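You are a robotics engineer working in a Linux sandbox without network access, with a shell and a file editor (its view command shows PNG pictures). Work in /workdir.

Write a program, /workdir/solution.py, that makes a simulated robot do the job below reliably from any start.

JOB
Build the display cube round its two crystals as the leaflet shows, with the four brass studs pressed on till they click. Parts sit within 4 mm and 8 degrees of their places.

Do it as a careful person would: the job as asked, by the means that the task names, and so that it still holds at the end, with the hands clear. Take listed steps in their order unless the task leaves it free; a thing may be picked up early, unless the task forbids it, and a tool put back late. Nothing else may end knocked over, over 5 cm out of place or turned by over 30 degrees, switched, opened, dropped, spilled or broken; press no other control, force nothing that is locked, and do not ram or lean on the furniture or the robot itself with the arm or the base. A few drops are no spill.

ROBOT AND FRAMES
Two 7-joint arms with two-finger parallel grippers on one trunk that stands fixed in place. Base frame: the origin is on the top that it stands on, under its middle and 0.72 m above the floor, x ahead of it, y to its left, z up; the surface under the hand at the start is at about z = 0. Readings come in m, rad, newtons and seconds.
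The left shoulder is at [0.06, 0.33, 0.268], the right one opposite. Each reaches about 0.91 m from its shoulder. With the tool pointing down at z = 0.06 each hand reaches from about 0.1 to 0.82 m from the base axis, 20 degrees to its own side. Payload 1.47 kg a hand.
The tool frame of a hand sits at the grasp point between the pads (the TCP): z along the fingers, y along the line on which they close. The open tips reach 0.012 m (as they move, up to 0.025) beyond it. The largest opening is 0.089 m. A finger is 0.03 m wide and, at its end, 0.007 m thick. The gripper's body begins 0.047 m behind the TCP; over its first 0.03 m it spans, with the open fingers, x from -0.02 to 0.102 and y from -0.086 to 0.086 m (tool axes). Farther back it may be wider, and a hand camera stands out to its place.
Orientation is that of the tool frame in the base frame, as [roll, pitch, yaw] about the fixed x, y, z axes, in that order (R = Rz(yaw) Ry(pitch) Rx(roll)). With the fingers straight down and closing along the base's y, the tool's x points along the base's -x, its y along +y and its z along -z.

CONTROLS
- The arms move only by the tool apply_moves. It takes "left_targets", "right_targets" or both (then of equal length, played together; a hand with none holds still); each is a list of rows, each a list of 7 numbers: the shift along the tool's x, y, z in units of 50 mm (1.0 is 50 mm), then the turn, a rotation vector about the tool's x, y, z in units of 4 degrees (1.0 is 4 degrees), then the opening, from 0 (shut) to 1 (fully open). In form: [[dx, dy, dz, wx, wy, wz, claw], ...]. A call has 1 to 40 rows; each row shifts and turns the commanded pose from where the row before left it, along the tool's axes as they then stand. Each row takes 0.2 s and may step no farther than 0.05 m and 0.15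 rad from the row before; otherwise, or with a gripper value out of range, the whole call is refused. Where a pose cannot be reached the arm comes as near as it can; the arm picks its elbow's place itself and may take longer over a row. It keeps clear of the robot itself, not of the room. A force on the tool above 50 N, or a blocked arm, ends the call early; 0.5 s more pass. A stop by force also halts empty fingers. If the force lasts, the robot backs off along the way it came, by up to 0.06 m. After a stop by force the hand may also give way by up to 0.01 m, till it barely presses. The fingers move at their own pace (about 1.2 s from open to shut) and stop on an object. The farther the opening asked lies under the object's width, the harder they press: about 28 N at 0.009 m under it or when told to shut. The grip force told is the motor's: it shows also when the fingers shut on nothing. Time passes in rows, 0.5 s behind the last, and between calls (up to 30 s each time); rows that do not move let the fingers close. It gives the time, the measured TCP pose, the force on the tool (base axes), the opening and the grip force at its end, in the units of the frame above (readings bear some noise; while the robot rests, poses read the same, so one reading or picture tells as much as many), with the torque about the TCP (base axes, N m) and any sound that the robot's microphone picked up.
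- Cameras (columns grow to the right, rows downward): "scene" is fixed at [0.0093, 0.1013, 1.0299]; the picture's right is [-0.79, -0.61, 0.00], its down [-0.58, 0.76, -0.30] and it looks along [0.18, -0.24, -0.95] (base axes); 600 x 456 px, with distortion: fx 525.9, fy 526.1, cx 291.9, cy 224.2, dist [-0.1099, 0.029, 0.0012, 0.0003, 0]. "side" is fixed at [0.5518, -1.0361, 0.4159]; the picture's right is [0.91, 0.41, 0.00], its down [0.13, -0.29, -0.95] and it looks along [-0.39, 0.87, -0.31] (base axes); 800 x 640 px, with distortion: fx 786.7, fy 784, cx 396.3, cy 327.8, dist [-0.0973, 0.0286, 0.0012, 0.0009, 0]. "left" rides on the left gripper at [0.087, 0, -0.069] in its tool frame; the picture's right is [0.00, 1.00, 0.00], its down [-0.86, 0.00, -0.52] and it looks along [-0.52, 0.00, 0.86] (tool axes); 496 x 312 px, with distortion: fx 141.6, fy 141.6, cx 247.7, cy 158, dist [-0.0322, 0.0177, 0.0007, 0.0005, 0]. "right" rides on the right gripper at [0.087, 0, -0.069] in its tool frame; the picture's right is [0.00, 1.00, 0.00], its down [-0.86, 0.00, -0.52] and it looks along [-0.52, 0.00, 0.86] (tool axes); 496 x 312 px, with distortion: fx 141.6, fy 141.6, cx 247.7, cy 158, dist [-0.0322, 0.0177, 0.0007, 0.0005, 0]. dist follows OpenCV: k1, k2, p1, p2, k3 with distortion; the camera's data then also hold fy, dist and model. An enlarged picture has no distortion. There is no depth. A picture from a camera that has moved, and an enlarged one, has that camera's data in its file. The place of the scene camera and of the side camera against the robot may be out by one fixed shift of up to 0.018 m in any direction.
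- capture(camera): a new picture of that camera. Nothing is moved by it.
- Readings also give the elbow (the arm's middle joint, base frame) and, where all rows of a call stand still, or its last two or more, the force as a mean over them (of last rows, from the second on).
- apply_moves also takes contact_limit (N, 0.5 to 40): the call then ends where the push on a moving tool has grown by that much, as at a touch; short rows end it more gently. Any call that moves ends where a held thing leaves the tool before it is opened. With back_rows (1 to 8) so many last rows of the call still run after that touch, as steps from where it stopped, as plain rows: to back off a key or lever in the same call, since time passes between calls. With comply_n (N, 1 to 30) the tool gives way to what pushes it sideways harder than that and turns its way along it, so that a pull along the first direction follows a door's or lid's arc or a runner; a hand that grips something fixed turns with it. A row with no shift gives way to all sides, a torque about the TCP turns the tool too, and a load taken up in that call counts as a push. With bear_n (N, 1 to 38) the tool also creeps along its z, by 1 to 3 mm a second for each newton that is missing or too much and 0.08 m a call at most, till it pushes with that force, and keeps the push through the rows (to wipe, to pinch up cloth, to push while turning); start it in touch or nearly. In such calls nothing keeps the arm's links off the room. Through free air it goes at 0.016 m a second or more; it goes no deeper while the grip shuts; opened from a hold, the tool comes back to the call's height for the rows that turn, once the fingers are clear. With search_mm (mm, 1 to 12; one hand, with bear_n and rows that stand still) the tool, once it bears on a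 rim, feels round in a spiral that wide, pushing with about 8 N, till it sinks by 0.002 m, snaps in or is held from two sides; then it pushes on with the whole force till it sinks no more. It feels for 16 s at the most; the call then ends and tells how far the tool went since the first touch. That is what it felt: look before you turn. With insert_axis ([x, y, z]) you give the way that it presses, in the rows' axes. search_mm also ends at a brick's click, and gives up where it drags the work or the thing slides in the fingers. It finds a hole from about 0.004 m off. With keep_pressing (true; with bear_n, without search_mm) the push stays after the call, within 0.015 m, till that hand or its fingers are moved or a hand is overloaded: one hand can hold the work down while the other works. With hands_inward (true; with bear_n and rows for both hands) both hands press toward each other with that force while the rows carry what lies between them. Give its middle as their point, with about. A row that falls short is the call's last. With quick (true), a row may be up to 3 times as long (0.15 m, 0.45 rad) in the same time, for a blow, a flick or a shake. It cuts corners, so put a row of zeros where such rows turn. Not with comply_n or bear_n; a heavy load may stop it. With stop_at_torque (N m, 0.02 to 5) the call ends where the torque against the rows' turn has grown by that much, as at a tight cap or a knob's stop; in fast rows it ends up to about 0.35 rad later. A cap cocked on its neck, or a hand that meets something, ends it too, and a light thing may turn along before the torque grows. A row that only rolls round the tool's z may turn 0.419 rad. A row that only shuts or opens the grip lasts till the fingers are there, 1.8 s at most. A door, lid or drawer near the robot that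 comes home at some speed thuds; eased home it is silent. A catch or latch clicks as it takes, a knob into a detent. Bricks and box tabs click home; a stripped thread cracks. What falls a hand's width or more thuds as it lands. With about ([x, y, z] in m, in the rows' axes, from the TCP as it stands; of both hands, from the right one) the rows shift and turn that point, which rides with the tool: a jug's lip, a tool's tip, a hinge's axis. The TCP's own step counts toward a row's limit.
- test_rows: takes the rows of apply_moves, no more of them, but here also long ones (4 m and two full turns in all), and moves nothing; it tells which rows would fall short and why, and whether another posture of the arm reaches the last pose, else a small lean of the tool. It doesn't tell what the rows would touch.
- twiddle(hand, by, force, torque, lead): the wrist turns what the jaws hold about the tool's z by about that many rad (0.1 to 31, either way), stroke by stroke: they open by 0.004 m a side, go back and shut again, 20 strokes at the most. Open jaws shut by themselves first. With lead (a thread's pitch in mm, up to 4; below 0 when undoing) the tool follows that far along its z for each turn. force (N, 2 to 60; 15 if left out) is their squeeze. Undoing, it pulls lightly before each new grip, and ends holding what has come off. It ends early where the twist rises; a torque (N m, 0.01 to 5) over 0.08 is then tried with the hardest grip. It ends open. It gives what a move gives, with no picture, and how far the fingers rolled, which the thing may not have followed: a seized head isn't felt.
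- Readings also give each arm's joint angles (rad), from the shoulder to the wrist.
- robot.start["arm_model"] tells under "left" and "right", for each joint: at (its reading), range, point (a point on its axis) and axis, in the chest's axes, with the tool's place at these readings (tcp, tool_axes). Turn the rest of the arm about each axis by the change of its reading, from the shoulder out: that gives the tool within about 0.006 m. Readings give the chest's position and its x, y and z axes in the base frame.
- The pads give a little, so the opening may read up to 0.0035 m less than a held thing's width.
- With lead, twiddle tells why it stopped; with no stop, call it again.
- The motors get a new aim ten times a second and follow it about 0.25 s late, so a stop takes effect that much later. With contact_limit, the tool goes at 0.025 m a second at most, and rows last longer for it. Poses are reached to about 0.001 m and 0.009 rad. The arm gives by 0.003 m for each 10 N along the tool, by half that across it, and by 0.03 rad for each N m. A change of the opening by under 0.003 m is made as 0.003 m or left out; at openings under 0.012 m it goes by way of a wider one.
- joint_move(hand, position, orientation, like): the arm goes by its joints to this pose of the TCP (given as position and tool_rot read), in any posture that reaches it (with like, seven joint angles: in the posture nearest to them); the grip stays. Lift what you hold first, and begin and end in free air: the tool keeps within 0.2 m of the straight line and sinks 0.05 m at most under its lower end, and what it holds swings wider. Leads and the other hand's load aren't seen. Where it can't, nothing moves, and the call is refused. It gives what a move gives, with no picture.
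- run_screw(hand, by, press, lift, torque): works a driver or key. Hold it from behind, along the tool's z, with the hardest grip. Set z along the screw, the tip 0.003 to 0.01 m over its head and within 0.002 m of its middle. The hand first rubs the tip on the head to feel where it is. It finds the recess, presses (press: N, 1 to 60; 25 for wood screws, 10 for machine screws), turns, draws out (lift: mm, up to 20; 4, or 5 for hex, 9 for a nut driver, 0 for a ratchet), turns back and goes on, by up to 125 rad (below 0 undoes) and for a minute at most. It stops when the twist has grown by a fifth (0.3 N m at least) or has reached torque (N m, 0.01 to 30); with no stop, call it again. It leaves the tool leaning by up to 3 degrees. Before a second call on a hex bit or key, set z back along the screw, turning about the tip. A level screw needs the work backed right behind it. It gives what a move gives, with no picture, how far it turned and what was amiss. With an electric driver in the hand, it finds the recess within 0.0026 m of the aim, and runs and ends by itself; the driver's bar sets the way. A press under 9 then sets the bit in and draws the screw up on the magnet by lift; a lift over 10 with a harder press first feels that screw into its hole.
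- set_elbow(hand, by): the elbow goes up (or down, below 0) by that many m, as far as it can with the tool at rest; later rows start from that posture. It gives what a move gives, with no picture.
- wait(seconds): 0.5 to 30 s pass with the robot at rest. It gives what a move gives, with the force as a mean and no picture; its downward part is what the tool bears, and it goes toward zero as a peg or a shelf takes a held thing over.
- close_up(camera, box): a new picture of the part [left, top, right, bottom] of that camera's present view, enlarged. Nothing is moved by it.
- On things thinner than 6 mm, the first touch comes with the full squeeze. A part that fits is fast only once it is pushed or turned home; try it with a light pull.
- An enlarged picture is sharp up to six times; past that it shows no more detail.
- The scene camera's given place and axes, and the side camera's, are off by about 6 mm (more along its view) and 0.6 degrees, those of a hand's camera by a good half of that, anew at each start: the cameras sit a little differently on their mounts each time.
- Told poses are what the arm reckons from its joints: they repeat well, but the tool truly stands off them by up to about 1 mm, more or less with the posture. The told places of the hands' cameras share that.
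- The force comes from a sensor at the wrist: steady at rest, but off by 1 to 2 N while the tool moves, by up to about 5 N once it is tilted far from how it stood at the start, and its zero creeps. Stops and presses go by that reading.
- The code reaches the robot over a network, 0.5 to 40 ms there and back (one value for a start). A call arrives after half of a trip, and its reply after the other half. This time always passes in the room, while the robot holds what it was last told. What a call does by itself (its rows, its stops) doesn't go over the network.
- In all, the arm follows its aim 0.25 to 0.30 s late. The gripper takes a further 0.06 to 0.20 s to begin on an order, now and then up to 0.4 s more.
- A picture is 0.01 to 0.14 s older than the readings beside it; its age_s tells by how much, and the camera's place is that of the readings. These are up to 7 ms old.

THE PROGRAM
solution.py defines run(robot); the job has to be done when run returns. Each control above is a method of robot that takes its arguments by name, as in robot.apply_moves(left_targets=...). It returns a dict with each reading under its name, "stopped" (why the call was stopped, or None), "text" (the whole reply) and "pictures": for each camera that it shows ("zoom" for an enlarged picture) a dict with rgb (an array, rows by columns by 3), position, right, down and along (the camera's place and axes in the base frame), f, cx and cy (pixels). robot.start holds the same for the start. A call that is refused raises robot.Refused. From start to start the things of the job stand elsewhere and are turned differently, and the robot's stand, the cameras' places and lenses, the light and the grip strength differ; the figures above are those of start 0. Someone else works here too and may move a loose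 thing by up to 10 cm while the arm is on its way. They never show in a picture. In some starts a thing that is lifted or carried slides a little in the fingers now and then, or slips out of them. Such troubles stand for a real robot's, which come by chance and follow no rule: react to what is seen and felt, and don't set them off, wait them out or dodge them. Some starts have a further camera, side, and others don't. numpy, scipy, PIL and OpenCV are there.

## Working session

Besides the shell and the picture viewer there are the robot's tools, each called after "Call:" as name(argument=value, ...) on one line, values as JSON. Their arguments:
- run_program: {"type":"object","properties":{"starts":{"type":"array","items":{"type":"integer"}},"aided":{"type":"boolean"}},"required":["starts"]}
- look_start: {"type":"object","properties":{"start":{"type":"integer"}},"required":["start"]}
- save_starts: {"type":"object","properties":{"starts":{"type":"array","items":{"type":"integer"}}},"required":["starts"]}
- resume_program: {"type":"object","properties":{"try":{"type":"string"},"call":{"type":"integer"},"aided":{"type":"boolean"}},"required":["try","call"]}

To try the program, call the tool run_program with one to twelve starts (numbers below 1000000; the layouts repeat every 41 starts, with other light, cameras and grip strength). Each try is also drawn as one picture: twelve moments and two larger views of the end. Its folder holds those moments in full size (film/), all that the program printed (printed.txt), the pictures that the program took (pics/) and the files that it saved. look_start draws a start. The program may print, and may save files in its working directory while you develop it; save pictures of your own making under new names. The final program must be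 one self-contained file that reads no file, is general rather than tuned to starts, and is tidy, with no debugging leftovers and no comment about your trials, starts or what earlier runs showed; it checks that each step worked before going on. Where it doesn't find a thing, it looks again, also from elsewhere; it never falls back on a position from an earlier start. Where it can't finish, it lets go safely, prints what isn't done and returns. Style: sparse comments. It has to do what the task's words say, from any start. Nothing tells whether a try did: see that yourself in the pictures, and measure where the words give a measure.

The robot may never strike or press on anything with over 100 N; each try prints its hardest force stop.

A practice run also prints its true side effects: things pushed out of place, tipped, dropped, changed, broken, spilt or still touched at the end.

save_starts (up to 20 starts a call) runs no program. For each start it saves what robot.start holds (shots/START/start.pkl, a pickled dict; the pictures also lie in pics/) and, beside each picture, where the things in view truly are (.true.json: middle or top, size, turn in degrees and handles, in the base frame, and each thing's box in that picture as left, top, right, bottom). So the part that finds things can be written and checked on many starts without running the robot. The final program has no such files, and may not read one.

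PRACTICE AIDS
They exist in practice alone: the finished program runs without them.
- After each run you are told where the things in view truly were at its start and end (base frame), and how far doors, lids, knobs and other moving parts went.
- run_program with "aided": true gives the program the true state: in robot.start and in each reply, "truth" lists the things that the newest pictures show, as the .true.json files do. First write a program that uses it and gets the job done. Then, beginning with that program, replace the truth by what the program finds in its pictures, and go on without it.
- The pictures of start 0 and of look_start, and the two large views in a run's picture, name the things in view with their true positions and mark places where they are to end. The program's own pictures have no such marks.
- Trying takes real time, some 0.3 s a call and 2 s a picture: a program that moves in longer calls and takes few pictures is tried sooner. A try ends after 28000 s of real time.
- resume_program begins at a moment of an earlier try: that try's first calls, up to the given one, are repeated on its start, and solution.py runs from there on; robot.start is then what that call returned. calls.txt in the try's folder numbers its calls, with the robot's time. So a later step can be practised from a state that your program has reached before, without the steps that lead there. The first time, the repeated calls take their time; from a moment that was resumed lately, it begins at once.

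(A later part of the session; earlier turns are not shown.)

```bash
cd /workdir && cat src/d_view.py src/e_parts.py
```

```text
# ---------------------------------------------------------------- pictures

class View:
    def __init__(self, picture, arm=None):
        self.rgb, self.arm = picture["rgb"], arm
        axes = np.array([picture["right"], picture["down"], picture["along"]], float).T
        self.told = frame(picture["position"] - (arm.bias if arm else np.zeros(3)),
                          Rotation.from_matrix(axes).as_matrix())
        self.f = vec(picture["f"], picture.get("fy", picture["f"]))
        self.c = vec(picture["cx"], picture["cy"])
        self.dist = np.array(picture.get("dist", np.zeros(5)), float)
        self.size = vec(*self.rgb.shape[1::-1])
        self.tool, self.gap = (arm.T, arm.gap) if arm else (None, None)
        self.open = np.ones(self.rgb.shape[:2], bool)
        self.cache = {}

    @property
    def T(self):
        return self.told @ nudge(self.arm.mount) if self.arm else self.told

    def pixels(self, points, T=None):
        p = put(inv(self.T if T is None else T), points)
        z = np.maximum(p[..., 2], 1e-4)
        x, y = np.clip(p[..., 0] / z, -2.4, 2.4), np.clip(p[..., 1] / z, -2.4, 2.4)
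        k1, k2, p1, p2, _ = self.dist
        r2 = x * x + y * y
        g = 1 + k1 * r2 + k2 * r2 * r2
        uv = np.stack([x * g + 2 * p1 * x * y + p2 * (r2 + 2 * x * x),
                       y * g + p1 * (r2 + 2 * y * y) + 2 * p2 * x * y], -1) * self.f + self.c
        return np.where(p[..., 2:] > 1e-3, uv, -1e4)

    def rays(self, uv):
        K = vec([self.f[0], 0, self.c[0]], [0, self.f[1], self.c[1]], [0, 0, 1])
        xy = cv2.undistortPoints(np.array(uv, float).reshape(-1, 1, 2), K, self.dist)[:, 0]
        return np.c_[xy, np.ones(len(xy))] @ self.T[:3, :3].T

    def on_level(self, uv, z):
        d, o = self.rays(uv), self.T[:3, 3]
        return o + d * ((z - o[2]) / np.minimum(d[:, 2], -1e-3))[:, None]

    def inside(self, uv, border=2):
        u, v = np.moveaxis(np.clip(uv, 0, self.size - 1).astype(int), -1, 0)
        return ((uv > border) & (uv < self.size - 1 - border)).all(-1) & self.open[v, u]

    def box_round(self, points):
        uv = np.clip(self.pixels(points), 0, self.size - 1)
        share = min(max(((uv.max(0) - uv.min(0) + 4) / self.size).max(), 1 / 6), .98)
        half = share * self.size / 2
        middle = np.clip((uv.max(0) + uv.min(0)) / 2, half, self.size - half)
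        return [float(v) for v in (*(middle - half), *(middle + half))]

    def chroma(self):
        """Log red/green and blue/green of each pixel."""
        if "chroma" not in self.cache:
            level = np.log(cv2.GaussianBlur(self.rgb.astype(np.float32), (0, 0), .7) + 14)
            self.cache["chroma"] = level[..., 0] - level[..., 1], level[..., 2] - level[..., 1]
        return self.cache["chroma"]

    def layer(self, cue):
        if cue == "any":
            return self.rgb.astype(np.float32) * .7
        if cue == "bright":
            return self.rgb.astype(np.float32).mean(2, keepdims=True)
        red, blue = self.chroma()
        return {"teal": -90 * red, "purple": 45 * (red + blue), "warm": 70 * (red - blue)}[cue][..., None]

    def slopes(self, cue, blur):
        """Smoothed gradients, scaled so that a step edge reads about its height."""
        if (cue, blur) not in self.cache:
            layer = cv2.GaussianBlur(self.layer(cue), (0, 0), blur)
            gain = 2.5 * np.hypot(blur, 1) / 8
            self.cache[cue, blur] = [np.atleast_3d(cv2.Sobel(layer, -1, dx, 1 - dx, scale=gain)) for dx in (1, 0)]
        return self.cache[cue, blur]

    def edge_strength(self, cue, blur, uv, normal):
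        """The step in the cue, across and along lines with these normals; uv is lines x samples x 2."""
        u, v = uv[..., 0].astype(np.float32), uv[..., 1].astype(np.float32)
        gx, gy = (cv2.remap(g, u, v, cv2.INTER_LINEAR).reshape(*u.shape, -1) for g in self.slopes(cue, blur))
        nx, ny = normal.astype(np.float32).T[:, :, None, None]
        across, along = gx * nx + gy * ny, gx * ny - gy * nx
        across = np.sqrt((across * across).sum(-1)) if cue == "any" else np.maximum(-across[..., 0], 0)
        return across, np.sqrt((along * along).sum(-1))


# ---------------------------------------------------------------- shapes

def oblong(sx, sy, z, x=0.0, y=0.0):
    return vec([-sx, -sy, 0], [sx, -sy, 0], [sx, sy, 0], [-sx, sy, 0]) / 2 + [x, y, z]


def circle(r, z, x=0.0, y=0.0, n=32):
    a = np.arange(n) * 2 * np.pi / n
    return np.c_[x + r * np.cos(a), y + r * np.sin(a), np.full(n, z)]


def unit(v):
    return v / np.maximum(norm(v), 1e-12)[..., None]


class Solid:
    """A convex body through a stack of level rings."""

    def __init__(self, *rings):
        r = self.rings = np.array(rings)
        side = unit(np.cross(np.roll(r, -1, 1)[:-1] - r[:-1], r[1:] - r[:-1]))
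        cap = np.tile(UP, (1, r.shape[1], 1))
        self.faces = np.concatenate([-cap, side, cap])
        self.normals = np.vstack([side.reshape(-1, 3), -UP, UP])
        self.offsets = (r.reshape(-1, 3) @ self.normals.T).max(0)

    def tipped(self, T):
        new = copy(self)
        new.rings, new.normals = put(T, self.rings), self.normals @ T[:3, :3].T
        new.offsets = self.offsets + new.normals @ T[:3, 3]
        return new

    def hides(self, points, eye):
        start, end = points @ self.normals.T - self.offsets + 2e-4, eye @ self.normals.T - self.offsets + 2e-4
        t = start / np.where(np.abs(start - end) < 1e-12, 1e-12, start - end)
        enter, leave = np.where(start > end, t, 0).max(1), np.where(start < end, t, 1).min(1)
        return np.maximum(enter, 0) < np.minimum(leave, 1)

    def depths(self, eye, rays):
        """How far along each ray the body, a little grown, begins; 9 for a miss."""
        rate = rays @ self.normals.T
        t = (self.offsets + .0008 - eye @ self.normals.T) / np.where(np.abs(rate) < 1e-9, 1e-9, rate)
        enter, leave = np.where(rate < 0, t, 0).max(1), np.where(rate > 0, t, 9).min(1)
        return np.where(enter < leave, enter, 9)

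    def edges(self, cue, creases=False, lowest=0):
        """Rows of: start, end, the two faces' normals, which way is out, shown as outline only, cue."""
        r, f, n = self.rings, self.faces, self.rings.shape[1]
        rows = [(r[i, k], r[i, (k + 1) % n], f[i, k], f[i + 1, k], f[i, k] + f[i + 1, k], not creases, cue)
                for i in range(lowest, len(r)) for k in range(n)]
        return rows + [(r[i, k], r[i + 1, k], f[i + 1, k], f[i + 1, k - 1], f[i + 1, k] + f[i + 1, k - 1],
                        n > 4 or not creases, cue) for i in range(len(r) - 1) for k in range(n)]


def brick(sx, sy, z0, z1, x=0.0, y=0.0):
    return Solid(oblong(sx, sy, z0, x, y), oblong(sx, sy, z1, x, y))


def turned(*profile, x=0.0, y=0.0):
    return Solid(*[circle(r, z, x, y) for r, z in profile])


def loop(ring, cue, sign=1):
    """The edge of a patch that faces up and has more (or less) of the cue than what lies round it."""
    return [(a, b, UP, UP, sign * np.cross(b - a, UP), False, cue) for a, b in zip(ring, np.roll(ring, -1, 0))]


def tipped(T, edges):
    return [(put(T, a), put(T, b), *(T[:3, :3] @ v for v in ways), outline, cue) for a, b, *ways, outline, cue in edges]


class Shape:
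    def __init__(self, solids, edges, spacing, clear=(), least=1):
        self.solids, self.bodies = solids, [*solids, *clear]
        rows = [(a + (b - a) * (k + .5) / n, unit(b - a), *rest) for a, b, *rest in edges
                for n in [max(int(norm(b - a) / spacing), least)] for k in range(n)]
        self.points, self.along, self.face_a, self.face_b, self.out, self.outline, self.cue = map(np.array, zip(*rows))
        self.corners = np.vstack([s.rings.reshape(-1, 3) for s in self.bodies])
        self.bulk = brick(*np.ptp(self.corners, axis=0)[:2], 0, self.corners[:, 2].max()) if solids else clear[0]

    def shown(self, view, pose, screens=()):
        """The edge points in sight: their indices, pixels and outward normals in the picture."""
        eye = put(inv(pose), view.T[:3, 3])
        sight = eye - self.points
        a, b = (self.face_a * sight).sum(1) > 0, (self.face_b * sight).sum(1) > 0
        k = np.flatnonzero(np.where(self.outline, a ^ b, a | b))
        world = put(pose, self.points[k])
        uv = view.pixels(world)
        keep = view.inside(uv)
        for solid in self.solids:
            keep &= ~solid.hides(self.points[k], eye)
        for solid, T in [*screens, *gripper_screens(view)]:
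            keep &= ~solid.hides(put(inv(T), world), put(inv(T), view.T[:3, 3]))
        along = view.pixels(world + 1e-4 * self.along[k] @ pose[:3, :3].T) - uv
        normal = unit(along[:, ::-1] * [1, -1])
        out = view.pixels(world + 1e-4 * unit(self.out[k]) @ pose[:3, :3].T) - uv
        normal *= np.where((normal * out).sum(1) < 0, -1, 1)[:, None]
        keep &= norm(along) > .25e-4 * view.f[0] / norm(sight[k])
        return k[keep], uv[keep], normal[keep]


def gripper_screens(view):
    if view.tool is None:
        return []
    if "gripper" not in view.cache:
        tip, half = tip_of(view.gap), view.gap / 2
        solids = [brick(.072, .108, -.16, -.05)]
        for s in (-1, 1):
            solids += [brick(.031, .0075, tip - .055, tip + .001, y=s * (half + .004)),
                       brick(.034, .032, -.06, tip - .046, y=s * (half + .019)),
                       brick(.024, .019, tip - .06, tip - .007, y=s * (half + .0095))]
        view.cache["gripper"] = [(s, view.tool) for s in solids]
    return view.cache["gripper"]


def sweep(shape, views, pose, reach, step, turns=(0.0,), screens=(), axes=(0, 1)):
    """The best of a grid of shifts along two of the pose's axes and turns about the third; gives score and pose."""
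    grids = [np.arange(-round(r / step), round(r / step) + 1) * step for r in np.broadcast_to(reach, 2)]
    shifts = np.stack(np.meshgrid(*grids), -1).reshape(-1, 2) @ pose[:3, list(axes)].T
    trials = [pose @ frame(R=rot(turn * np.eye(3)[3 - sum(axes)])) for turn in turns]
    scores, counts = np.zeros((2, len(trials), len(shifts)))
    for trial, score, count in zip(trials, scores, counts):
        for view in views:
            k, _, normal = shape.shown(view, trial, screens)
            stride = 1 + len(k) // 130
            k, normal = k[::stride], normal[::stride]
            blur = float(np.clip(round(.55 * step * view.f[0] / norm(pose[:3, 3] - view.T[:3, 3])), 1, 8))
            for cue in set(shape.cue[k]):
                m = shape.cue[k] == cue
                uv = view.pixels(put(trial, shape.points[k[m]])[:, None] + shifts)
                across, along = view.edge_strength(cue, blur, uv, normal[m])
                seen = stride * view.inside(uv)
                score += (seen * across ** 2 / (across ** 2 + 6 * along ** 2 + 18 ** 2)).sum(0)
                count += seen.sum(0)
    scores /= np.maximum(counts, max(.8 * counts.max(), 12))
    turn, shift = np.unravel_index(scores.argmax(), scores.shape)
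    return scores.max(), moved(trials[turn], shifts[shift] * (scores.max() > 0))


def match(shape, view, pose, window, screens=()):
    """Picture edges within window (m) of the shape's: points, pixels, normals, and how many were sought."""
    k, uv, normal = shape.shown(view, pose, screens)
    if not len(k):
        return np.zeros((0, 3)), uv, normal, 0
    span = max(window * view.f[0] / norm(put(pose, shape.points[k].mean(0)) - view.T[:3, 3]), 2.0)
    offsets = np.linspace(-span, span, 2 * int(span * 1.5) + 3)
    found, good = np.zeros(len(k)), np.zeros(len(k), bool)
    for cue in set(shape.cue[k]):
        m = shape.cue[k] == cue
        across, along = view.edge_strength(cue, 1.0, uv[m, None] + offsets[:, None] * normal[m, None], normal[m])
        a, b, c = across[:, :-2], across[:, 1:-1], across[:, 2:]
        peak = (b >= a) & (b > c) & (b > 7) & (b > 1.6 * along[:, 1:-1])
        worth = np.where(peak, np.sqrt(b) * np.exp(-(offsets[1:-1] / span) ** 2), 0)
        row, j = np.arange(len(b)), worth.argmax(1)
        a, b, c = a[row, j], b[row, j], c[row, j]
        found[m] = offsets[j + 1] + (offsets[1] - offsets[0]) * .5 * (c - a) / np.maximum(2 * b - a - c, 1e-6)
        good[m] = worth.max(1) > 0
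    return shape.points[k][good], (uv + found[:, None] * normal)[good], normal[good], len(k)


def misfit(view, pose, matches, T=None):
    points, uv, normal, _ = matches
    return ((view.pixels(put(pose, points), T) - uv) * normal).sum(1)


def fit(shape, views, pose, give, windows=(.002, .0012, .0007), screens=()):
    """Aligns the shape's edges with the pictures; give is the spread of the pose's six errors, in its own axes.

    Gives the pose and the share of the edge points that found an edge."""
    give, x = vec(*give), np.zeros(6)
    for window in windows:
        found = [(v, match(shape, v, pose @ nudge(x * give), window, screens), v.T) for v in views]
        found = [f for f in found if len(f[1][0]) >= 4]
        if not found:
            return pose, 0.0

        def errors(x):
            return np.concatenate([misfit(v, pose @ nudge(x * give), m, T) for v, m, T in found])

        scale = np.concatenate([np.full(len(m[0]), max(.3 * window * v.f[0] / norm(pose[:3, 3] - T[:3, 3]), .7))
                                for v, m, T in found])
        e = errors(x)
        J = np.stack([(errors(x + 1e-3 * d) - e) / 1e-3 for d in np.eye(6)], 1)
        dx = np.zeros(6)
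        for _ in range(8):
            w = min(.5, 40 / len(e)) / (1 + ((e + J @ dx) / scale) ** 2) ** 2
            dx = -np.linalg.solve(J.T @ (w[:, None] * J) + np.eye(6), J.T @ (w * e) + x)
        x = x + dx
    hits = (np.abs(e + J @ dx) < 2 * scale).sum()
    return pose @ nudge(x * give), hits / max(sum(m[3] for _, m, _ in found), 20)


# ---------------------------------------------------------------- the kit

FLOOR, RIM = .018, .04  # heights of the plinth's top and of its channels
RING_X, RING_Y = .031, -.008
SIDE_X, BACK_Y, TAB_Y = .0782, .0555, .032
GLASS, PANE_HEIGHT, MIRROR_HEIGHT = .005, .1, .112
CLIP_BODY, CLIP_TOP = .016, .03
RACK_FLOOR = .01
SLOTS = [flat(0, .1, np.pi / 2, RACK_FLOOR), flat(-.04, -.05, 0, RACK_FLOOR), flat(.04, -.05, 0, RACK_FLOOR)]
LEAFLET = frame((0, -.0955, 0), rot([1.08, 0, 0]))  # its face: x across, y up the page


def plinth_shape():
    slab = brick(.199, .135, 0, FLOOR)
    channels = [brick(.012, .0976, FLOOR, RIM, x=x) for x in (-SIDE_X, SIDE_X)]
    channels.append(brick(.1366, .012, FLOOR, RIM, y=BACK_Y))
    edges = slab.edges("any", lowest=1)[:4] + [e for c in channels for e in loop(c.rings[1], "bright")]
    for x in (-RING_X, RING_X):
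        edges += loop(circle(.0172, .0251, x, RING_Y), "bright") + loop(circle(.0135, .0251, x, RING_Y), "bright", -1)
    return Shape(channels + [slab], edges, .0031)


def crystal_shape(cue, *profile):
    body = turned(*profile)
    return Shape([body, turned((.0125, 0), (.0125, .009))], body.edges(cue, lowest=1), .002)


def stud_shape():
    body = turned((.00615, 0), (.008, .0021), (.008, .011), (.0055, .0157))
    return Shape([body], body.edges("warm") + loop(body.rings[-1], "any"), .0012)


def clip_shape():
    body = brick(.0132, .02, 0, CLIP_BODY)
    pin = turned((.0025, CLIP_BODY), (.0025, .026), (.0008, CLIP_TOP))
    return Shape([body, pin], body.edges("any", lowest=1) + loop(body.rings[1], "any") + pin.edges("any", lowest=3)
                 + loop(circle(.0008, CLIP_TOP, n=8), "any"), .001)


def pane_shape(length, height, tabs_at=()):
    tabs = [Solid(oblong(GLASS, .012, height, y=y), oblong(GLASS, .012, .1076, y=y), oblong(.003, .01, .1088, y=y))
            for y in tabs_at]
    pane = brick(GLASS, length, .024, height)
    edges = [e for tab in tabs for e in tab.edges("teal", lowest=1)] + loop(pane.rings[1], "teal")
    return Shape(tabs, edges + pane.edges("teal", lowest=2), .002, [pane]) if tabs else Shape([pane], edges, .0025)


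def foot_shape(kind):
    pane = brick(GLASS, kind.body[0][1], 0, MIRROR_HEIGHT if kind is MIRROR else PANE_HEIGHT)
    return Shape([pane], pane.edges("teal"), .004, least=12)


def top_shape():
    pane, knob = brick(.188, .104, 0, GLASS), turned((.008, GLASS), (.01, .01), (.01, .025), (.008, .027))
    edges = pane.edges("teal") + loop(knob.rings[-1], "any")
    edges += [e for x in (-.078, .078) for y in (-TAB_Y, TAB_Y) for e in loop(circle(.0061, GLASS, x, y), "bright", -1)]
    return Shape([knob], edges, .004, [pane])


def rack_shape():
    board = brick(.19, .26, 0, RACK_FLOOR)
    rims = [put(T, oblong(GLASS, *size)) for T, size in zip(SLOTS, ((.13, MIRROR_HEIGHT), *[(.09, PANE_HEIGHT)] * 2))]
    return Shape([board], board.edges("warm") + [e for rim in rims for e in loop(rim, "teal")], .006)


def leaflet_shape():
    page, normal = put(LEAFLET, oblong(.421, .299, 0, y=.1495)), LEAFLET[:3, 2]
    edges = [(a, b, normal, normal, np.cross(b - a, normal), False, "any") for a, b in zip(page, np.roll(page, -1, 0))]
    return Shape([], edges, .012, [Solid(oblong(.42, .193, 0), oblong(.42, .01, .265, y=.05))])


class Kind:
    """body: boxes as size x, size y, from z, to z, rounding; depth: how far the part sinks into its place."""

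    def __init__(self, name, shape, body, count=1, depth=0.0, grips=(), spare_grips=()):
        self.name, self.shape, self.body, self.count = name, shape, body, count
        self.depth, self.grips, self.spare_grips = depth, grips, spare_grips
        self.height = max(b[3] for b in body)
        self.radius = max(np.hypot(b[0] / 2 - b[4], b[1] / 2 - b[4]) + b[4] for b in body)
        self.round = body[0][4] > 0
        self.upright_pane = self.height > .1 > self.radius
        self.lift = max(self.height + (.035 if self.upright_pane else .015), .06)
        self.tilts = (0, .25, -.25, .5) if self.upright_pane else (0, .2, -.2)
        self.base, self.forms, self.lean = self, [self], 0.0

    def may_lie(self, cue, middle, rests, marks=()):
        """Adds the ways in which it rests after a fall (lean and roll, in degrees), as kinds with the foot toward x."""
        body, *others = self.shape.solids
        edges = [*body.edges(cue, not self.round), *(e for solid in others for e in solid.edges("any")), *marks]
        for lean, roll in np.radians(rests):
            R = rot([0, -lean, 0]) @ rz(roll)
            T = frame((middle * np.sin(lean), 0, -(self.shape.corners @ R[2]).min()), R)
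            shape = Shape([solid.tipped(T) for solid in self.shape.solids], tipped(T, edges), .0012)
            (x, y, z), inverted = np.abs(shape.corners).max(0), lean > 3
            grip = Grip(None if inverted else ALONG, 2 * y, .0015, put(T, middle * UP)[2], middle < .01)
            form = Kind(self.name, shape, [(2 * x, 2 * y, 0, z, y * inverted)], grips=[grip])
            form.base, form.lean, form.lift = self, lean, self.lift
            self.forms.append(form)

    def balls(self):
        grids = [np.meshgrid(*[np.linspace(a, b, int((b - a) / .02) + 2)
                               for a, b in ((-x / 2 + r / 2, x / 2 - r / 2), (-y / 2 + r / 2, y / 2 - r / 2),
                                            (z0 + .004, z1))], [.0085]) for x, y, z0, z1, r in self.body]
        return np.vstack([np.stack(g, -1).reshape(-1, 4) for g in grids])


# The hand's yaw on the part (None for any), the part's width there, heights of the finger tips and the grip's middle,
# whether that is always at the fingers' far corner, and how far a tilted hand stays short of the part's middle.
Grip = namedtuple("Grip", "yaw width tips hold corner short", defaults=[False, 0.0])
ACROSS, ALONG = np.pi / 2, 0.0

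PLINTH = Kind("plinth", plinth_shape(), [(.2, .136, 0, FLOOR, 0)])
CUBE = Kind("cube", PLINTH.shape, [(.188, .124, 0, .16, 0)])
RACK = Kind("rack", rack_shape(), [(.19, .26, 0, RACK_FLOOR, 0)])
SHEET = Kind("leaflet", leaflet_shape(), [(.42, .193, 0, .265, 0)])
TALL = Kind("tall crystal", crystal_shape("purple", (.01285, .009), (.0144, .0306), (.0122, .0514), (.001, .0697)),
            [(.029, .029, 0, .07, .0145)], 1, .007, [Grip(None, .0285, .016, .033)])
SQUAT = Kind("squat crystal", crystal_shape("warm", (.012, .0093), (.0188, .0212), (.0187, .0315), (.009, .0426)),
             [(.038, .038, 0, .043, .019)], 1, .007, [Grip(None, .0375, .013, .028)])
MIRROR = Kind("mirror", pane_shape(.13, MIRROR_HEIGHT), [(GLASS, .13, 0, MIRROR_HEIGHT, 0)], 1, .02,
              [Grip(ACROSS, GLASS, .076, .096)])
SIDE = Kind("side pane", pane_shape(.09, PANE_HEIGHT, (-TAB_Y, TAB_Y)), [(GLASS, .09, 0, .109, 0)], 2, .022,
            [Grip(ACROSS, GLASS, .066, .086)])
CLIP = Kind("clip", clip_shape(), [(.0132, .02, 0, CLIP_BODY, 0), (.005, .005, 0, CLIP_TOP, .0025)], 4, .009,
            [Grip(ACROSS, .0132, .003, .01), Grip(ALONG, .02, .003, .01)],
            [Grip(None, .005, .018, .024), *[Grip(ACROSS, .0132, .003, .01, short=d) for d in (.008, .011)]])
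TOP = Kind("top pane", top_shape(), [(.188, .104, 0, GLASS, 0), (.02, .02, 0, .027, .01)], 1, .014,
           [Grip(ACROSS, .022, .008, .018)], [Grip(None, .022, .008, .018)])
STUD = Kind("stud", stud_shape(), [(.016, .016, 0, .016, .008)], 4, .009, [Grip(None, .016, .0025, .009)])
TALL.may_lie("purple", .033, [(86, 0), (96, 0)])
SQUAT.may_lie("warm", .026, [(73, 0), (90, 0), (131, 0), (180, 0)])
CLIP.may_lie("any", .008, [(90, 0), (90, 90)])
STUD.may_lie("warm", .0065, [(49, 0), (90, 0), (118, 0), (180, 0)],
             loop(circle(.0055, .0157), "any") + tipped(nudge(np.pi * np.eye(6)[3]), loop(circle(.0033, 0), "bright", -1)))


class Part:
    def __init__(self, kind, pose):
        self.kind, self.pose = kind, pose
        self.placed = False

    @property
    def at(self):
        return self.pose[:3, 3]

    def corners(self):
        return put(self.pose, self.kind.shape.corners)

    def blocks(self):
        T = self.pose
        if self.kind is SHEET:
            return [block(T @ LEAFLET, (0, .14, -.076), (.43, .33, .16))]
        blocks = [block(T, (0, 0, (z0 + z1) / 2), (x, y, z1 - z0), r) for x, y, z0, z1, r in self.kind.body]
        if self.kind is PLINTH:
            blocks += [block(T, (x, 0, RIM / 2), (.012, .097, RIM)) for x in (-SIDE_X, SIDE_X)]
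            blocks += [block(T, (0, BACK_Y, RIM / 2), (.136, .012, RIM))]
            blocks += [drum(T @ flat(x, RING_Y), 0, .025, .0172) for x in (-RING_X, RING_X)]
        if self.kind is RACK:
            blocks += [block(T @ slot, (0, 0, 0), (.019, y, .036)) for slot, y in zip(SLOTS, (.146, .106, .106))]
        return blocks


def grasp(grip, yaw, tilt):
    """The tool's pose in the part's frame; a tilted hand takes a low part nearer to the fingers' lower corner."""
    R = down(yaw, tilt)
    aside = .009 * (1 if grip.corner else np.clip(tilt / .5, -1, 1) * (grip.hold - grip.tips < .014))
    back = (grip.hold - grip.tips - (.015 - abs(aside)) * np.sin(abs(tilt))) / np.cos(tilt)
    middle = grip.hold * UP - grip.short * unit(R[:, 2] * [1, 1, 0]) * (tilt != 0)
    return frame(middle - R @ vec(-aside, 0, tip_of(grip.width) - back), R)
```

```bash
cd /workdir && cat src/b_plan.py src/f_world.py
```

```text
def tip_of(gap):
    """How far the finger tips reach past the TCP."""
    return np.sqrt(.055 ** 2 - (gap / 2 - .009) ** 2) - .030


def fingertip(R):
    """The lowest place on the shut fingers' ends, in the frame of a tool that is turned by R."""
    return vec(-.0135 * np.sign(R[2, 0]) * (abs(R[2, 0]) > .1), 0, tip_of(0))


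def hand_balls(gap):
    tip, half = tip_of(gap), gap / 2
    wide = gap / MAX_GAP
    elbow = vec(.046 + .031 * wide, -.047 - .025 * wide ** 2)
    balls = [[.086, 0, -.079, .021], [.058, 0, -.102, .012], [-.04, 0, -.103, .026], [0, 0, -.15, .043]]
    for s in (-1, 1):
        balls += [[x, s * (half + .0035), tip - .0038, .0038] for x in (-.012, -.004, .004, .012)]
        balls += [[x, s * (half + .0085), tip - z, .0085] for x in (-.007, .007) for z in (.016, .03, .044)]
        balls += [[0, s * elbow[0], elbow[1], .013],
                  [0, s * (elbow[0] + half + .012) / 2, (elbow[1] + tip - .047) / 2, .013],
                  [0, s * .017, -.112, .04], [.008, s * .025, -.07, .028], [-.008, s * .025, -.07, .028]]
    return vec(*balls)


def block(T, centre, size, round_=0.0):
    """An obstacle: a box with its upright edges rounded."""
    return inv(T @ frame(centre)), vec(*size) / 2, round_


def drum(T, z0, z1, radius):
    return block(T, (0, 0, (z0 + z1) / 2), (2 * radius, 2 * radius, z1 - z0), radius)


def distance(obstacle, points):
    back, half, r = obstacle
    d = np.abs(put(back, points)) - half
    x, y = d[..., 0] + r, d[..., 1] + r
    side = np.hypot(np.maximum(x, 0), np.maximum(y, 0)) + np.minimum(np.maximum(x, y), 0) - r
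    z = d[..., 2]
    return np.hypot(np.maximum(side, 0), np.maximum(z, 0)) + np.minimum(np.maximum(side, z), 0)


def stand_blocks(shoulders):
    blocks = [drum(frame(), 0, .047, .049), drum(frame(), 0, .09, .04),
              block(frame(), (-.008, 0, .1), (.17, .054, .026), .005),
              drum(frame((.006, 0, .1), rot([0, -.22, 0])), 0, .8, .023),
              block(frame(), (-.13, 0, .8), (.16, .2, .16))]
    for x, y, _ in shoulders:
        blocks += [drum(flat(x, y), 0, .17, .048), drum(flat(x, y), 0, .013, .064),
                   block(flat(x, y), (-.06, 0, .03), (.07, .055, .04))]
    return blocks


def guard_balls(shoulders):
    """The zones round the arms' feet that the robot itself won't let a hand into."""
    return np.vstack([vec([.017, 0, .06, .07], [.009, 0, .13, .061], [.005, 0, .16, .061], [.003, 0, .19, .064])
                      + [x, y, 0, 0] for x, y, _ in shoulders])


# ---------------------------------------------------------------- motion

MAX_GAP = .0888
JOINT_MARGIN = .16


class Space:
    """What one arm has to keep clear of, at one moment."""

    def __init__(self, arm, things, gap=None, load=None, margin=.004, other=None, alone=False):
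        self.kin, self.things, self.margin = arm.kin, things, margin
        self.stand, self.guard, self.shunned = arm.stand, arm.guard, arm.shunned
        self.hand = hand_balls(arm.gap if gap is None else gap)
        self.fingers = len(self.hand)
        if load is not None:
            self.hand = np.vstack([self.hand, load])
        self.other = vec([0, 0, 9, 0]) if alone else arm.other.body(other)

    def hand_points(self, T):
        return np.einsum("nij,kj->nki", T[:, :3, :3], self.hand[:, :3]) + T[:, None, :3, 3]

    @staticmethod
    def apart(points, radii, blocks):
        room = np.full(len(points), 1.0)
        low, high = points.min((0, 1)), points.max((0, 1))
        for b in blocks:
            if distance(b, (low + high) / 2) < norm(high - low) / 2 + .12:
                room = np.minimum(room, (distance(b, points) - radii).min(1))
        return room

    def hand_room(self, T):
        """Clearance of the gripper and its load beyond the margin; below 0 is too close."""
        points, r = self.hand_points(T), self.hand[:, 3]
        spare = np.where(r > .01, .004, 0) + self.margin
        floor = (points[..., 2] - r - np.where(r > .01, .008, 0))[:, :self.fingers].min(1)
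        if self.margin > .005:
            floor = np.minimum(floor, (points[..., 2] - r).min(1) - self.margin)
        guarded = norm(points[:, :self.fingers, None] - self.guard[:, :3]) - self.guard[:, 3] - r[:self.fingers, None]
        return np.minimum.reduce([self.apart(points, r + spare, self.things),
                                  self.apart(points, r + spare + .001, self.stand),
                                  guarded.min((1, 2)) - min(self.margin, .006) + .0015,
                                  np.where(floor > 0, 1, floor)])

    def room(self, q):
        q = np.atleast_2d(q)
        links, T = self.kin.balls(q)
        r = LINK_BALLS[:, 4]
        big = self.hand[:, 3] > .008
        moving = np.concatenate([links, self.hand_points(T)[:, big]], 1)
        size = np.r_[r, self.hand[big, 3]]
        index = np.r_[LINK, np.full(big.sum(), 7)]
        arm = LINK >= 2
        rooms = [self.hand_room(T), links[:, arm, 2].min(1) - .08,
                 self.apart(links[:, arm], r[arm] + .012, self.things),
                 self.apart(links[:, arm], r[arm] + .008, self.stand),
                 (norm(moving[:, :, None] - self.other[:, :3]) - size[:, None] - self.other[:, 3]).min((1, 2)) - .028]
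        for near, far in ((LINK <= 2, index >= 5), (LINK == 1, index == 4), ((LINK == 3) | (LINK == 4), index == 7)):
            gaps = norm(links[:, near, None] - moving[:, None, far]) - r[near, None] - size[far]
            rooms.append(gaps.min((1, 2)) - .021)
        return np.minimum.reduce(rooms)

    def postures(self, goals, now):
        """For each goal, clear postures that reach it: (goal's index, posture, cost), cheapest first."""
        if not len(goals):
            return []
        kin = self.kin
        seeds, owner = [], []
        for i, T in enumerate(goals):
            x, y, _ = (put(T, [0, 0, -.24]) - kin.shoulder) * kin.mirror
            heading, reach = np.arctan2(y, x), np.hypot(x, y)
            lean, bend = np.interp(reach, [.1, .4, .7], [-.6, .1, 1.1]), np.interp(reach, [.1, .4, .7], [2.8, 2.1, .7])
            trials = [[heading - s, lean, s, bend, 0, 1.2, 0] for s in (0, .7, -.7)]
            trials += [[heading - s * .6, .9, s * 1.7, bend, -s * .9, 1.5, 0] for s in (1, -1)]
            seeds += trials + [now]
            owner += [i] * (len(trials) + 1)
        seeds, owner = np.array(seeds), np.array(owner)
        goals = np.array(goals)[owner]
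        seeds[:, 0] = np.clip(wrap(seeds[:, 0]), -2.8, 2.8)
        rel = kin.fk(seeds)[:, :3, :3].transpose(0, 2, 1) @ goals[:, :3, :3]
        roll = np.arctan2(rel[:, 1, 0] - rel[:, 0, 1], rel[:, 0, 0] + rel[:, 1, 1])
        seeds[:, 6] = np.clip(wrap(seeds[:, 6] + roll * kin.mirror[1]), -2.8, 2.8)
        q, ok = kin.ik(goals, seeds, slack=JOINT_MARGIN)
        ok &= (q[:, 3] > .5) & (q[:, 3] < 2.8) & (np.abs(q[:, 4]) < 2.2) & (np.abs(q[:, 2]) < 2.4) & (np.abs(q[:, 5]) > .15)
        for posture in self.shunned:
            ok &= np.abs(q - posture).max(1) > .3
        q, owner = q[ok], owner[ok]
        if not len(q):
            return []
        room = self.room(q)
        edge = np.minimum(q - kin.low, kin.high - q).min(1)
        cost = (.06 * np.abs(q - now) @ vec(1, 1, 1, 1, .6, .6, .4) + .15 * np.abs(q[:, 2]) + .1 * np.abs(q[:, 4])
                + 25 * np.maximum(.025 - room, 0) + 2 * np.maximum(.4 - edge, 0) + np.maximum(.9 - q[:, 3], 0))
        return [(owner[k], q[k], cost[k]) for k in np.argsort(cost) if room[k] > 0]

    def slide(self, q, goal):
        """The posture after a straight move to goal, or None if that isn't clear."""
        start = self.kin.fk(q)
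        steps = int(max(norm(goal[:3, 3] - start[:3, 3]) / .015, norm(turn_between(start, goal)) / .1)) + 1
        path = []
        for k in range(1, steps + 1):
            new, ok = self.kin.ik(between(start, goal, k / steps), q, steps=12, slack=0)
            if not ok[0] or np.abs(new[0] - q).max() > .3:
                return None
            q = new[0]
            path.append(q)
        path = np.array(path)
        edge = np.minimum(path - self.kin.low, self.kin.high - path).min()
        return q if edge > JOINT_MARGIN - .05 and q[3] > .4 and self.room(path).min() > 0 else None

    def route(self, start, goal, rng):
        """Clear joint-space waypoints from start to goal, or None."""
        ends = np.minimum(self.room([start, goal]), 0) - .0005
        lowest = min(self.kin.fk([start, goal])[:, 2, 3].min() - .015, .2)

        def clear(a, b):
            n = int(np.abs(b - a) @ vec(.7, .7, .4, .5, .25, .3, .1) / .02) + 2
            q = np.linspace(a, b, n)
            need = np.minimum(np.where(norm(q - start) < .5, ends[0], 0), np.where(norm(q - goal) < .5, ends[1], 0))
            T = self.kin.fk(q)
            if T[:, 2, 2].max() > .3 or T[:, 2, 3].min() < lowest:
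                return False
            return all((self.room(q[k::4]) >= need[k::4]).all() for k in range(min(4, n)))

        def shorten(path):
            out = [path[0]]
            while len(path) > 1:
                k = next(k for k in range(len(path) - 1, 0, -1) if k == 1 or clear(path[0], path[k]))
                out.append(path[k])
                path = path[k:]
            return out

        def raised(q, dz):
            up, ok = self.kin.ik(moved(self.kin.fk(q), dz * UP), q, slack=JOINT_MARGIN)
            return up[0] if ok[0] else q

        if clear(start, goal):
            return [start, goal]
        for height in (.12, .18, .24, .32):
            path = [start, *(raised(q, max(height - self.kin.fk(q)[2, 3], 0)) for q in (start, goal)), goal]
            if all(clear(a, b) for a, b in zip(path, path[1:])):
                return shorten(path)
        trees = [([start], [-1]), ([goal], [-1])]
        low = np.maximum(np.minimum(start, goal) - .9, self.kin.low + JOINT_MARGIN)
        high = np.minimum(np.maximum(start, goal) + .9, self.kin.high - JOINT_MARGIN)

        def grow(tree, target, reach):
            k = int(np.argmin(norm(np.array(tree[0]) - target)))
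            d = target - tree[0][k]
            new = tree[0][k] + d * min(1, reach / (norm(d) + 1e-9))
            if self.room(new)[0] <= 0 or not clear(tree[0][k], new):
                return False
            tree[0].append(new)
            tree[1].append(k)
            return True

        def trace(tree):
            k, path = len(tree[0]) - 1, []
            while k >= 0:
                path.append(tree[0][k])
                k = tree[1][k]
            return path

        for n in range(700):
            a, b = trees[n % 2], trees[1 - n % 2]
            if grow(a, rng.uniform(low, high), rng.choice([.3, .6, 1.2])) and grow(b, a[0][-1], 99):
                return shorten(trace(trees[0])[::-1] + trace(trees[1])[1:])
        return None


def turn_between(A, B):
    return rotvec(A[:3, :3].T @ B[:3, :3])


def between(A, B, t):
    return frame(A[:3, 3] + t * (B[:3, 3] - A[:3, 3]), A[:3, :3] @ rot(t * turn_between(A, B)))


# ---------------------------------------------------------------- the work place

# tool: the tool in the part's frame; away: the straight way out from there; posture: the arm at that way's far end.
Way = namedtuple("Way", "cost arm grip yaw tilt tool away opening posture")
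ROOMY, TIGHT, AWKWARD = range(3)  # how little room a plan makes do with
STEEP = (0, .2, -.2, .35, -.35, .5, -.5, .65, -.65, .8, .95, 1.1)


class Bench:
    """The robot, the things round it, and the ways to reach them."""

    def __init__(self, robot):
        self.robot = robot
        self.arms = left, right = [Arm(robot, name) for name in HANDS]
        left.other, right.other = right, left
        shoulders = [arm.kin.shoulder for arm in self.arms]
        left.stand = right.stand = self.stand = stand_blocks(shoulders)
        left.guard = right.guard = guard_balls(shoulders)
        self.parts, self.lost, self.builders = [], [], []
        self.rng = np.random.default_rng(0)

    def every(self, kind):
        return [p for p in self.parts if p.kind.base is kind]

    def the(self, kind):
        return next(iter(self.every(kind)), None)

    def holder(self, part):
        return next((arm for arm in self.arms if arm.load and arm.load.part is part), None)

    def shift(self, part, pose):
        """Notes a part's new pose; what is built on the plinth goes along with that."""
        change, part.pose = pose @ inv(part.pose), pose
        for p in self.parts if part.kind is PLINTH else ():
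            p.pose = change @ p.pose if p.placed else p.pose

    def blinds(self, view, posture=None):
        """The robot as balls that may hide things from this camera."""
        balls = [[.006 - .224 * z, 0, .1 + z, .034] for z in np.arange(0, .7, .03)]
        balls += [[-.14, 0, .8, .09], [0, 0, .02, .056], [0, 0, .07, .05]]
        balls += [[x, 0, .1, .036] for x in (-.07, -.035, .03, .055)]
        for arm in self.arms:
            x, y, _ = arm.kin.shoulder
            balls += [[x, y, z, .051] for z in np.arange(.02, .17, .02)] + [[x - .065, y, .025, .04]]
            balls += [[*at, .014] for at in circle(.051, 0, x, y, n=16)]
            balls += list((arm.body(posture)[:len(LINK)] if arm is view.arm else arm.body()) + [0, 0, 0, .008])
            if arm.load:
                load, T = arm.load.part.kind.balls(), view.tool if arm is view.arm else arm.T
                balls += list(np.c_[put(T @ arm.load.pose, load[:, :3]), load[:, 3] + .005])
        balls = np.array(balls)
        return balls[norm(balls[:, :3] - view.T[:3, 3]) > balls[:, 3] + .01]

    def walls(self):
        """Bounds the work place, which lies before the leaflet: what is behind and beside it is kept clear of."""
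        blocks = [block(frame(), (-1.35, 0, 0), (2, 6, 4))]
        if self.the(SHEET) is None:
            return blocks + [block(frame(), (1.6, 0, 0), (2, 6, 4)), block(frame(), (0, 1.47, 0), (6, 2, 4))]
        T = self.the(SHEET).pose
        left = min(-.6, put(inv(T), self.arms[0].kin.shoulder)[0] - .14)
        return blocks + [block(T, (0, 1.1, 0), (6, 2, 4)), block(T, (left - 1, 0, 0), (2, 6, 4)),
                         block(T, (1.66, 0, 0), (2, 3, .32)), block(T, (1.55, 0, 0), (2, .26, .62))]

    def obstacles(self, without=None, above=0.0):
        blocks = [b for p in self.parts if p is not without and not self.holder(p) for b in p.blocks()] + self.walls()
        return [b for b in blocks if inv(b[0])[2, 3] + np.abs(b[0][:3, 2]) @ b[1] > above]

    def resting(self, arm):
        """A folded posture, turned as far out of the other arm's way as the room allows."""
        q = np.tile(vec(0, -.5, 0, 1.9, 0, 1.74, 0), (9, 1))
        q[:, 0] = np.linspace(-1.2, .4, 9)
        space = Space(arm, self.obstacles(), MAX_GAP, alone=True)
        return q[np.argmax(np.minimum(space.room(q), .012))]

    def way(self, arm, part, pose, grip, yaws, tilt, level=ROOMY):
        """The best way for this hand to come in on the part standing at pose, or None."""
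        if norm(pose[:2, 3] - arm.kin.shoulder[:2]) > .9:
            return None
        things, other = self.obstacles(part, pose[2, 3] + grip.tips - .001), self.resting(arm.other)
        tools = np.array([grasp(grip, yaw, tilt) for yaw in yaws])
        allowed = arm.allows(pose @ tools)
        for slack in ([.016], [.009], [.007] + [.046] * (part.kind is STUD))[level]:
            opening = grip.width + slack
            space = Space(arm, things, opening, margin=.004 if level == ROOMY else .0015, other=other)
            if slack > .02:  # fingers that come in wide may shut a little way into a guarded zone
                for gap in (grip.width, grip.width + slack / 2):
                    shut = Space(arm, things, gap, margin=0)
                    shut.guard = arm.guard - [0, 0, 0, .006]
                    allowed &= shut.hand_room(pose @ tools) > 0
            free = np.flatnonzero((space.hand_room(pose @ tools) > 0) & allowed)
            for i, q, cost in space.postures(pose @ tools[free], arm.q)[:10]:
                goal = pose @ tools[free[i]]
                slanted = [-goal[:3, 2]] if abs(tilt) > .25 and pose[2, 3] < .005 else []
                for direction in [UP] + slanted:
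                    away = part.kind.lift * direction
                    outside = space.slide(q, moved(goal, away))
                    if outside is not None and all(np.abs(outside - bad).max() > .3 for bad in arm.shunned):
                        return Way(cost, arm, grip, yaws[free[i]], tilt, tools[free[i]], away, opening, outside)
        return None

    @staticmethod
    def yaws(yaw, level=ROOMY):
        return np.linspace(0, 2 * np.pi, (12, 36, 72)[level], False) if yaw is None else [yaw, yaw + np.pi]

    def carry_plan(self, part, target, arms, level, relay=False):
        """The best way to pick the part such that the same grip can also set it down at target."""
        kind, best, price = part.kind, None, np.inf
        for tilt in STEEP if relay or level == AWKWARD else kind.tilts:
            for arm in arms:
                for rank, grip in enumerate([*kind.grips, *(kind.spare_grips if relay else ())]):
                    extra = 2 * abs(tilt) + .5 * rank
                    pick = extra + .4 < price and self.way(arm, part, part.pose, grip, self.yaws(grip.yaw, level),
                                                           tilt, level)
                    if not pick or pick.cost + extra + .2 > price:
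                        continue
                    place = self.way(arm, part, target, grip, self.yaws(None if relay else grip.yaw), tilt,
                                     min(level, TIGHT))
                    if place and pick.cost + place.cost + extra < price:
                        best, price = pick, pick.cost + place.cost + extra
        return best

    def free_spots(self, part):
        """Open places on the table, first those that a hand can come to in the most ways."""
        x, y = np.meshgrid(np.arange(-.42, .48, .02), np.arange(-.5, -.14, .02))
        spots = put(self.the(SHEET).pose, np.c_[x.ravel(), y.ravel(), np.full(x.size, .004)])
        things = self.obstacles(part)
        room = np.min([distance(b, spots) for b in things + self.stand], 0) - part.kind.radius
        folded = np.min([norm(spots[:, :2] - at) for at in ([0, 0], *[a.kin.shoulder[:2] for a in self.arms])], 0)
        worth = np.minimum(room, .06) + .3 * np.minimum(folded, .22) - .05 * norm(spots - self.the(PLINTH).at)
        chosen = []
        for k in np.argsort(-worth):
            if room[k] > .02 and len(chosen) < 12 and all(norm(spots[k] - spots[c]) > .05 for c in chosen):
                chosen.append(k)
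        turns = [down(yaw, tilt) for yaw in self.yaws(None)[::2] for tilt in (-.3, 0, .5, .9)]
        spaces = [Space(arm, things, .05, other=self.resting(arm.other)) for arm in self.builders]
        for k in chosen:
            goals = [frame(spots[k] + .03 * UP, R) for R in turns]
            ways = {i for space in spaces for i, _, _ in space.postures(goals, self.resting(self.arms[0]))}
            worth[k] += .15 * len(ways) / len(turns)
        return [flat(*spots[k, :2]) for k in sorted(chosen, key=lambda k: -worth[k])[:6]]

    def in_reach(self, part, level):
        return any(self.way(arm, part, part.pose, grip, self.yaws(grip.yaw, level), tilt, level)
                   for tilt in STEEP for arm in self.arms for grip in [*part.kind.grips, *part.kind.spare_grips])

    def relay_plan(self, part, target, level):
        """For a part that no one grip can bring to its place: a way to pick it, and a spot to take it from anew."""
        home = part.pose
        for spot in self.free_spots(part) if self.in_reach(part, level) else ():
            part.pose = spot
            onward = self.carry_plan(part, target, self.builders, level)
            part.pose = home
            pick = onward and self.carry_plan(part, spot, self.arms, level, relay=True)
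            if pick:
                return pick, spot
        return None, None

    def plan(self, parts, target):
        """One of the parts, a way to pick it, and the spot where it must first be set down, if any."""
        for level in (ROOMY, TIGHT, AWKWARD):
            for part in parts:
                pick = self.carry_plan(part, target, self.builders, level)
                if pick:
                    return part, pick, None
            for part in parts:
                pick, spot = (None, None) if part.kind.upright_pane else self.relay_plan(part, target, level)
                if pick:
                    return part, pick, spot
        raise OutOfReach(parts[0])

    def shift_plan(self, part, spots):
        """The part, a way to pick it, and one of the spots to take it to."""
        for level in (ROOMY, TIGHT, AWKWARD):
            for spot in spots:
                pick = self.carry_plan(part, spot, self.arms, level, relay=True)
                if pick:
                    return part, pick, spot
        raise OutOfReach(part)

    def turn_plan(self, part):
        """A way to pick a fallen part, and a spot and tilt of the hand at which it will be nearer to upright."""
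        (grip,), spots = part.kind.grips, self.free_spots(part)
        tilts = np.linspace(0 if grip.corner else -.42, 1.08, 7)
        turns = {(a, np.clip(b - a, -part.kind.lean, part.kind.lean)) for a in tilts for b in tilts if a != b}
        for start, turn in sorted(turns, key=lambda t: (-round(abs(t[1]), 3), t[1] < 0, abs(t[0]))):
            for level, arm in [(level, arm) for level in (ROOMY, TIGHT, AWKWARD) for arm in self.builders]:
                yaws = self.yaws(None, level) if part.kind.round else [np.pi * (turn < 0)]
                pick = self.way(arm, part, part.pose, grip, yaws, start, level)
                for spot in spots[:3] if pick else ():
                    if self.way(arm, part, spot, grip, self.yaws(None), start + turn):
                        return part, pick, spot, start + turn
        raise OutOfReach(part)

    def shove_plan(self, part):
        """A stroke of the shut fingertips that pushes a part toward the open: arm, posture above it, start and end."""
        others, radius = self.obstacles(part, part.at[2] + .002), part.kind.radius
        trails = part.at + circle(1, 0, n=16)[:, None] * np.linspace(0, .07, 8)[:, None]
        low, high = (np.min([distance(b, trails + z * UP) for b in others + self.stand], 0) for z in (.008, .08))
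        worth = np.minimum(low, .04) + np.minimum(high, .12)
        worth[np.minimum.accumulate(low, 1) < min(low[0, 0], radius) - .001] = 0
        gains = worth[:, 2:] - worth[0, 0] - .1 * norm(trails[:, 2:] - part.at)
        turns = [down(yaw, tilt) for tilt in STEEP for yaw in self.yaws(None, TIGHT)]
        tools = np.array([frame(.003 * UP - R @ fingertip(R), R) for R in turns])
        for aside, k in product((0, .005, -.005), np.argsort(-gains.max(1))[:np.sum(gains.max(1) > 0)]):
            end = trails[k, 2 + gains[k].argmax()]
            heading = unit(end - part.at)
            points = np.linspace(part.at - (radius + .018) * heading, end - .018 * heading, 6)
            strokes = np.array([frame(p + aside * np.cross(UP, heading)) @ tools for p in points])
            askew = np.abs(np.sin(2 * np.arcsin((tools[:, :3, 1] @ heading).clip(-1, 1))))
            for arm in self.arms:
                before, during = (Space(arm, things, 0, margin=.0015, other=self.resting(arm.other))
                                  for things in (others + part.blocks(), others))
                room = np.min([before.hand_room(strokes[0]), *map(during.hand_room, strokes)], 0)
                free = np.flatnonzero((room > 0) & arm.allows(strokes[0]))
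                free = free[np.argsort(askew[free] + lean_of(-tools[free].T))[:30]]
                for i, q, _ in sorted(before.postures(strokes[0, free], arm.q), key=lambda f: f[2] + .05 * f[0])[:10]:
                    start, stop = strokes[[0, -1], free[i]]
                    above, there = before.slide(q, moved(start, .06 * UP)), during.slide(q, stop)
                    if above is not None and there is not None and during.slide(there, moved(stop, .06 * UP)) is not None:
                        return arm, above, start, stop, end
        return None
```

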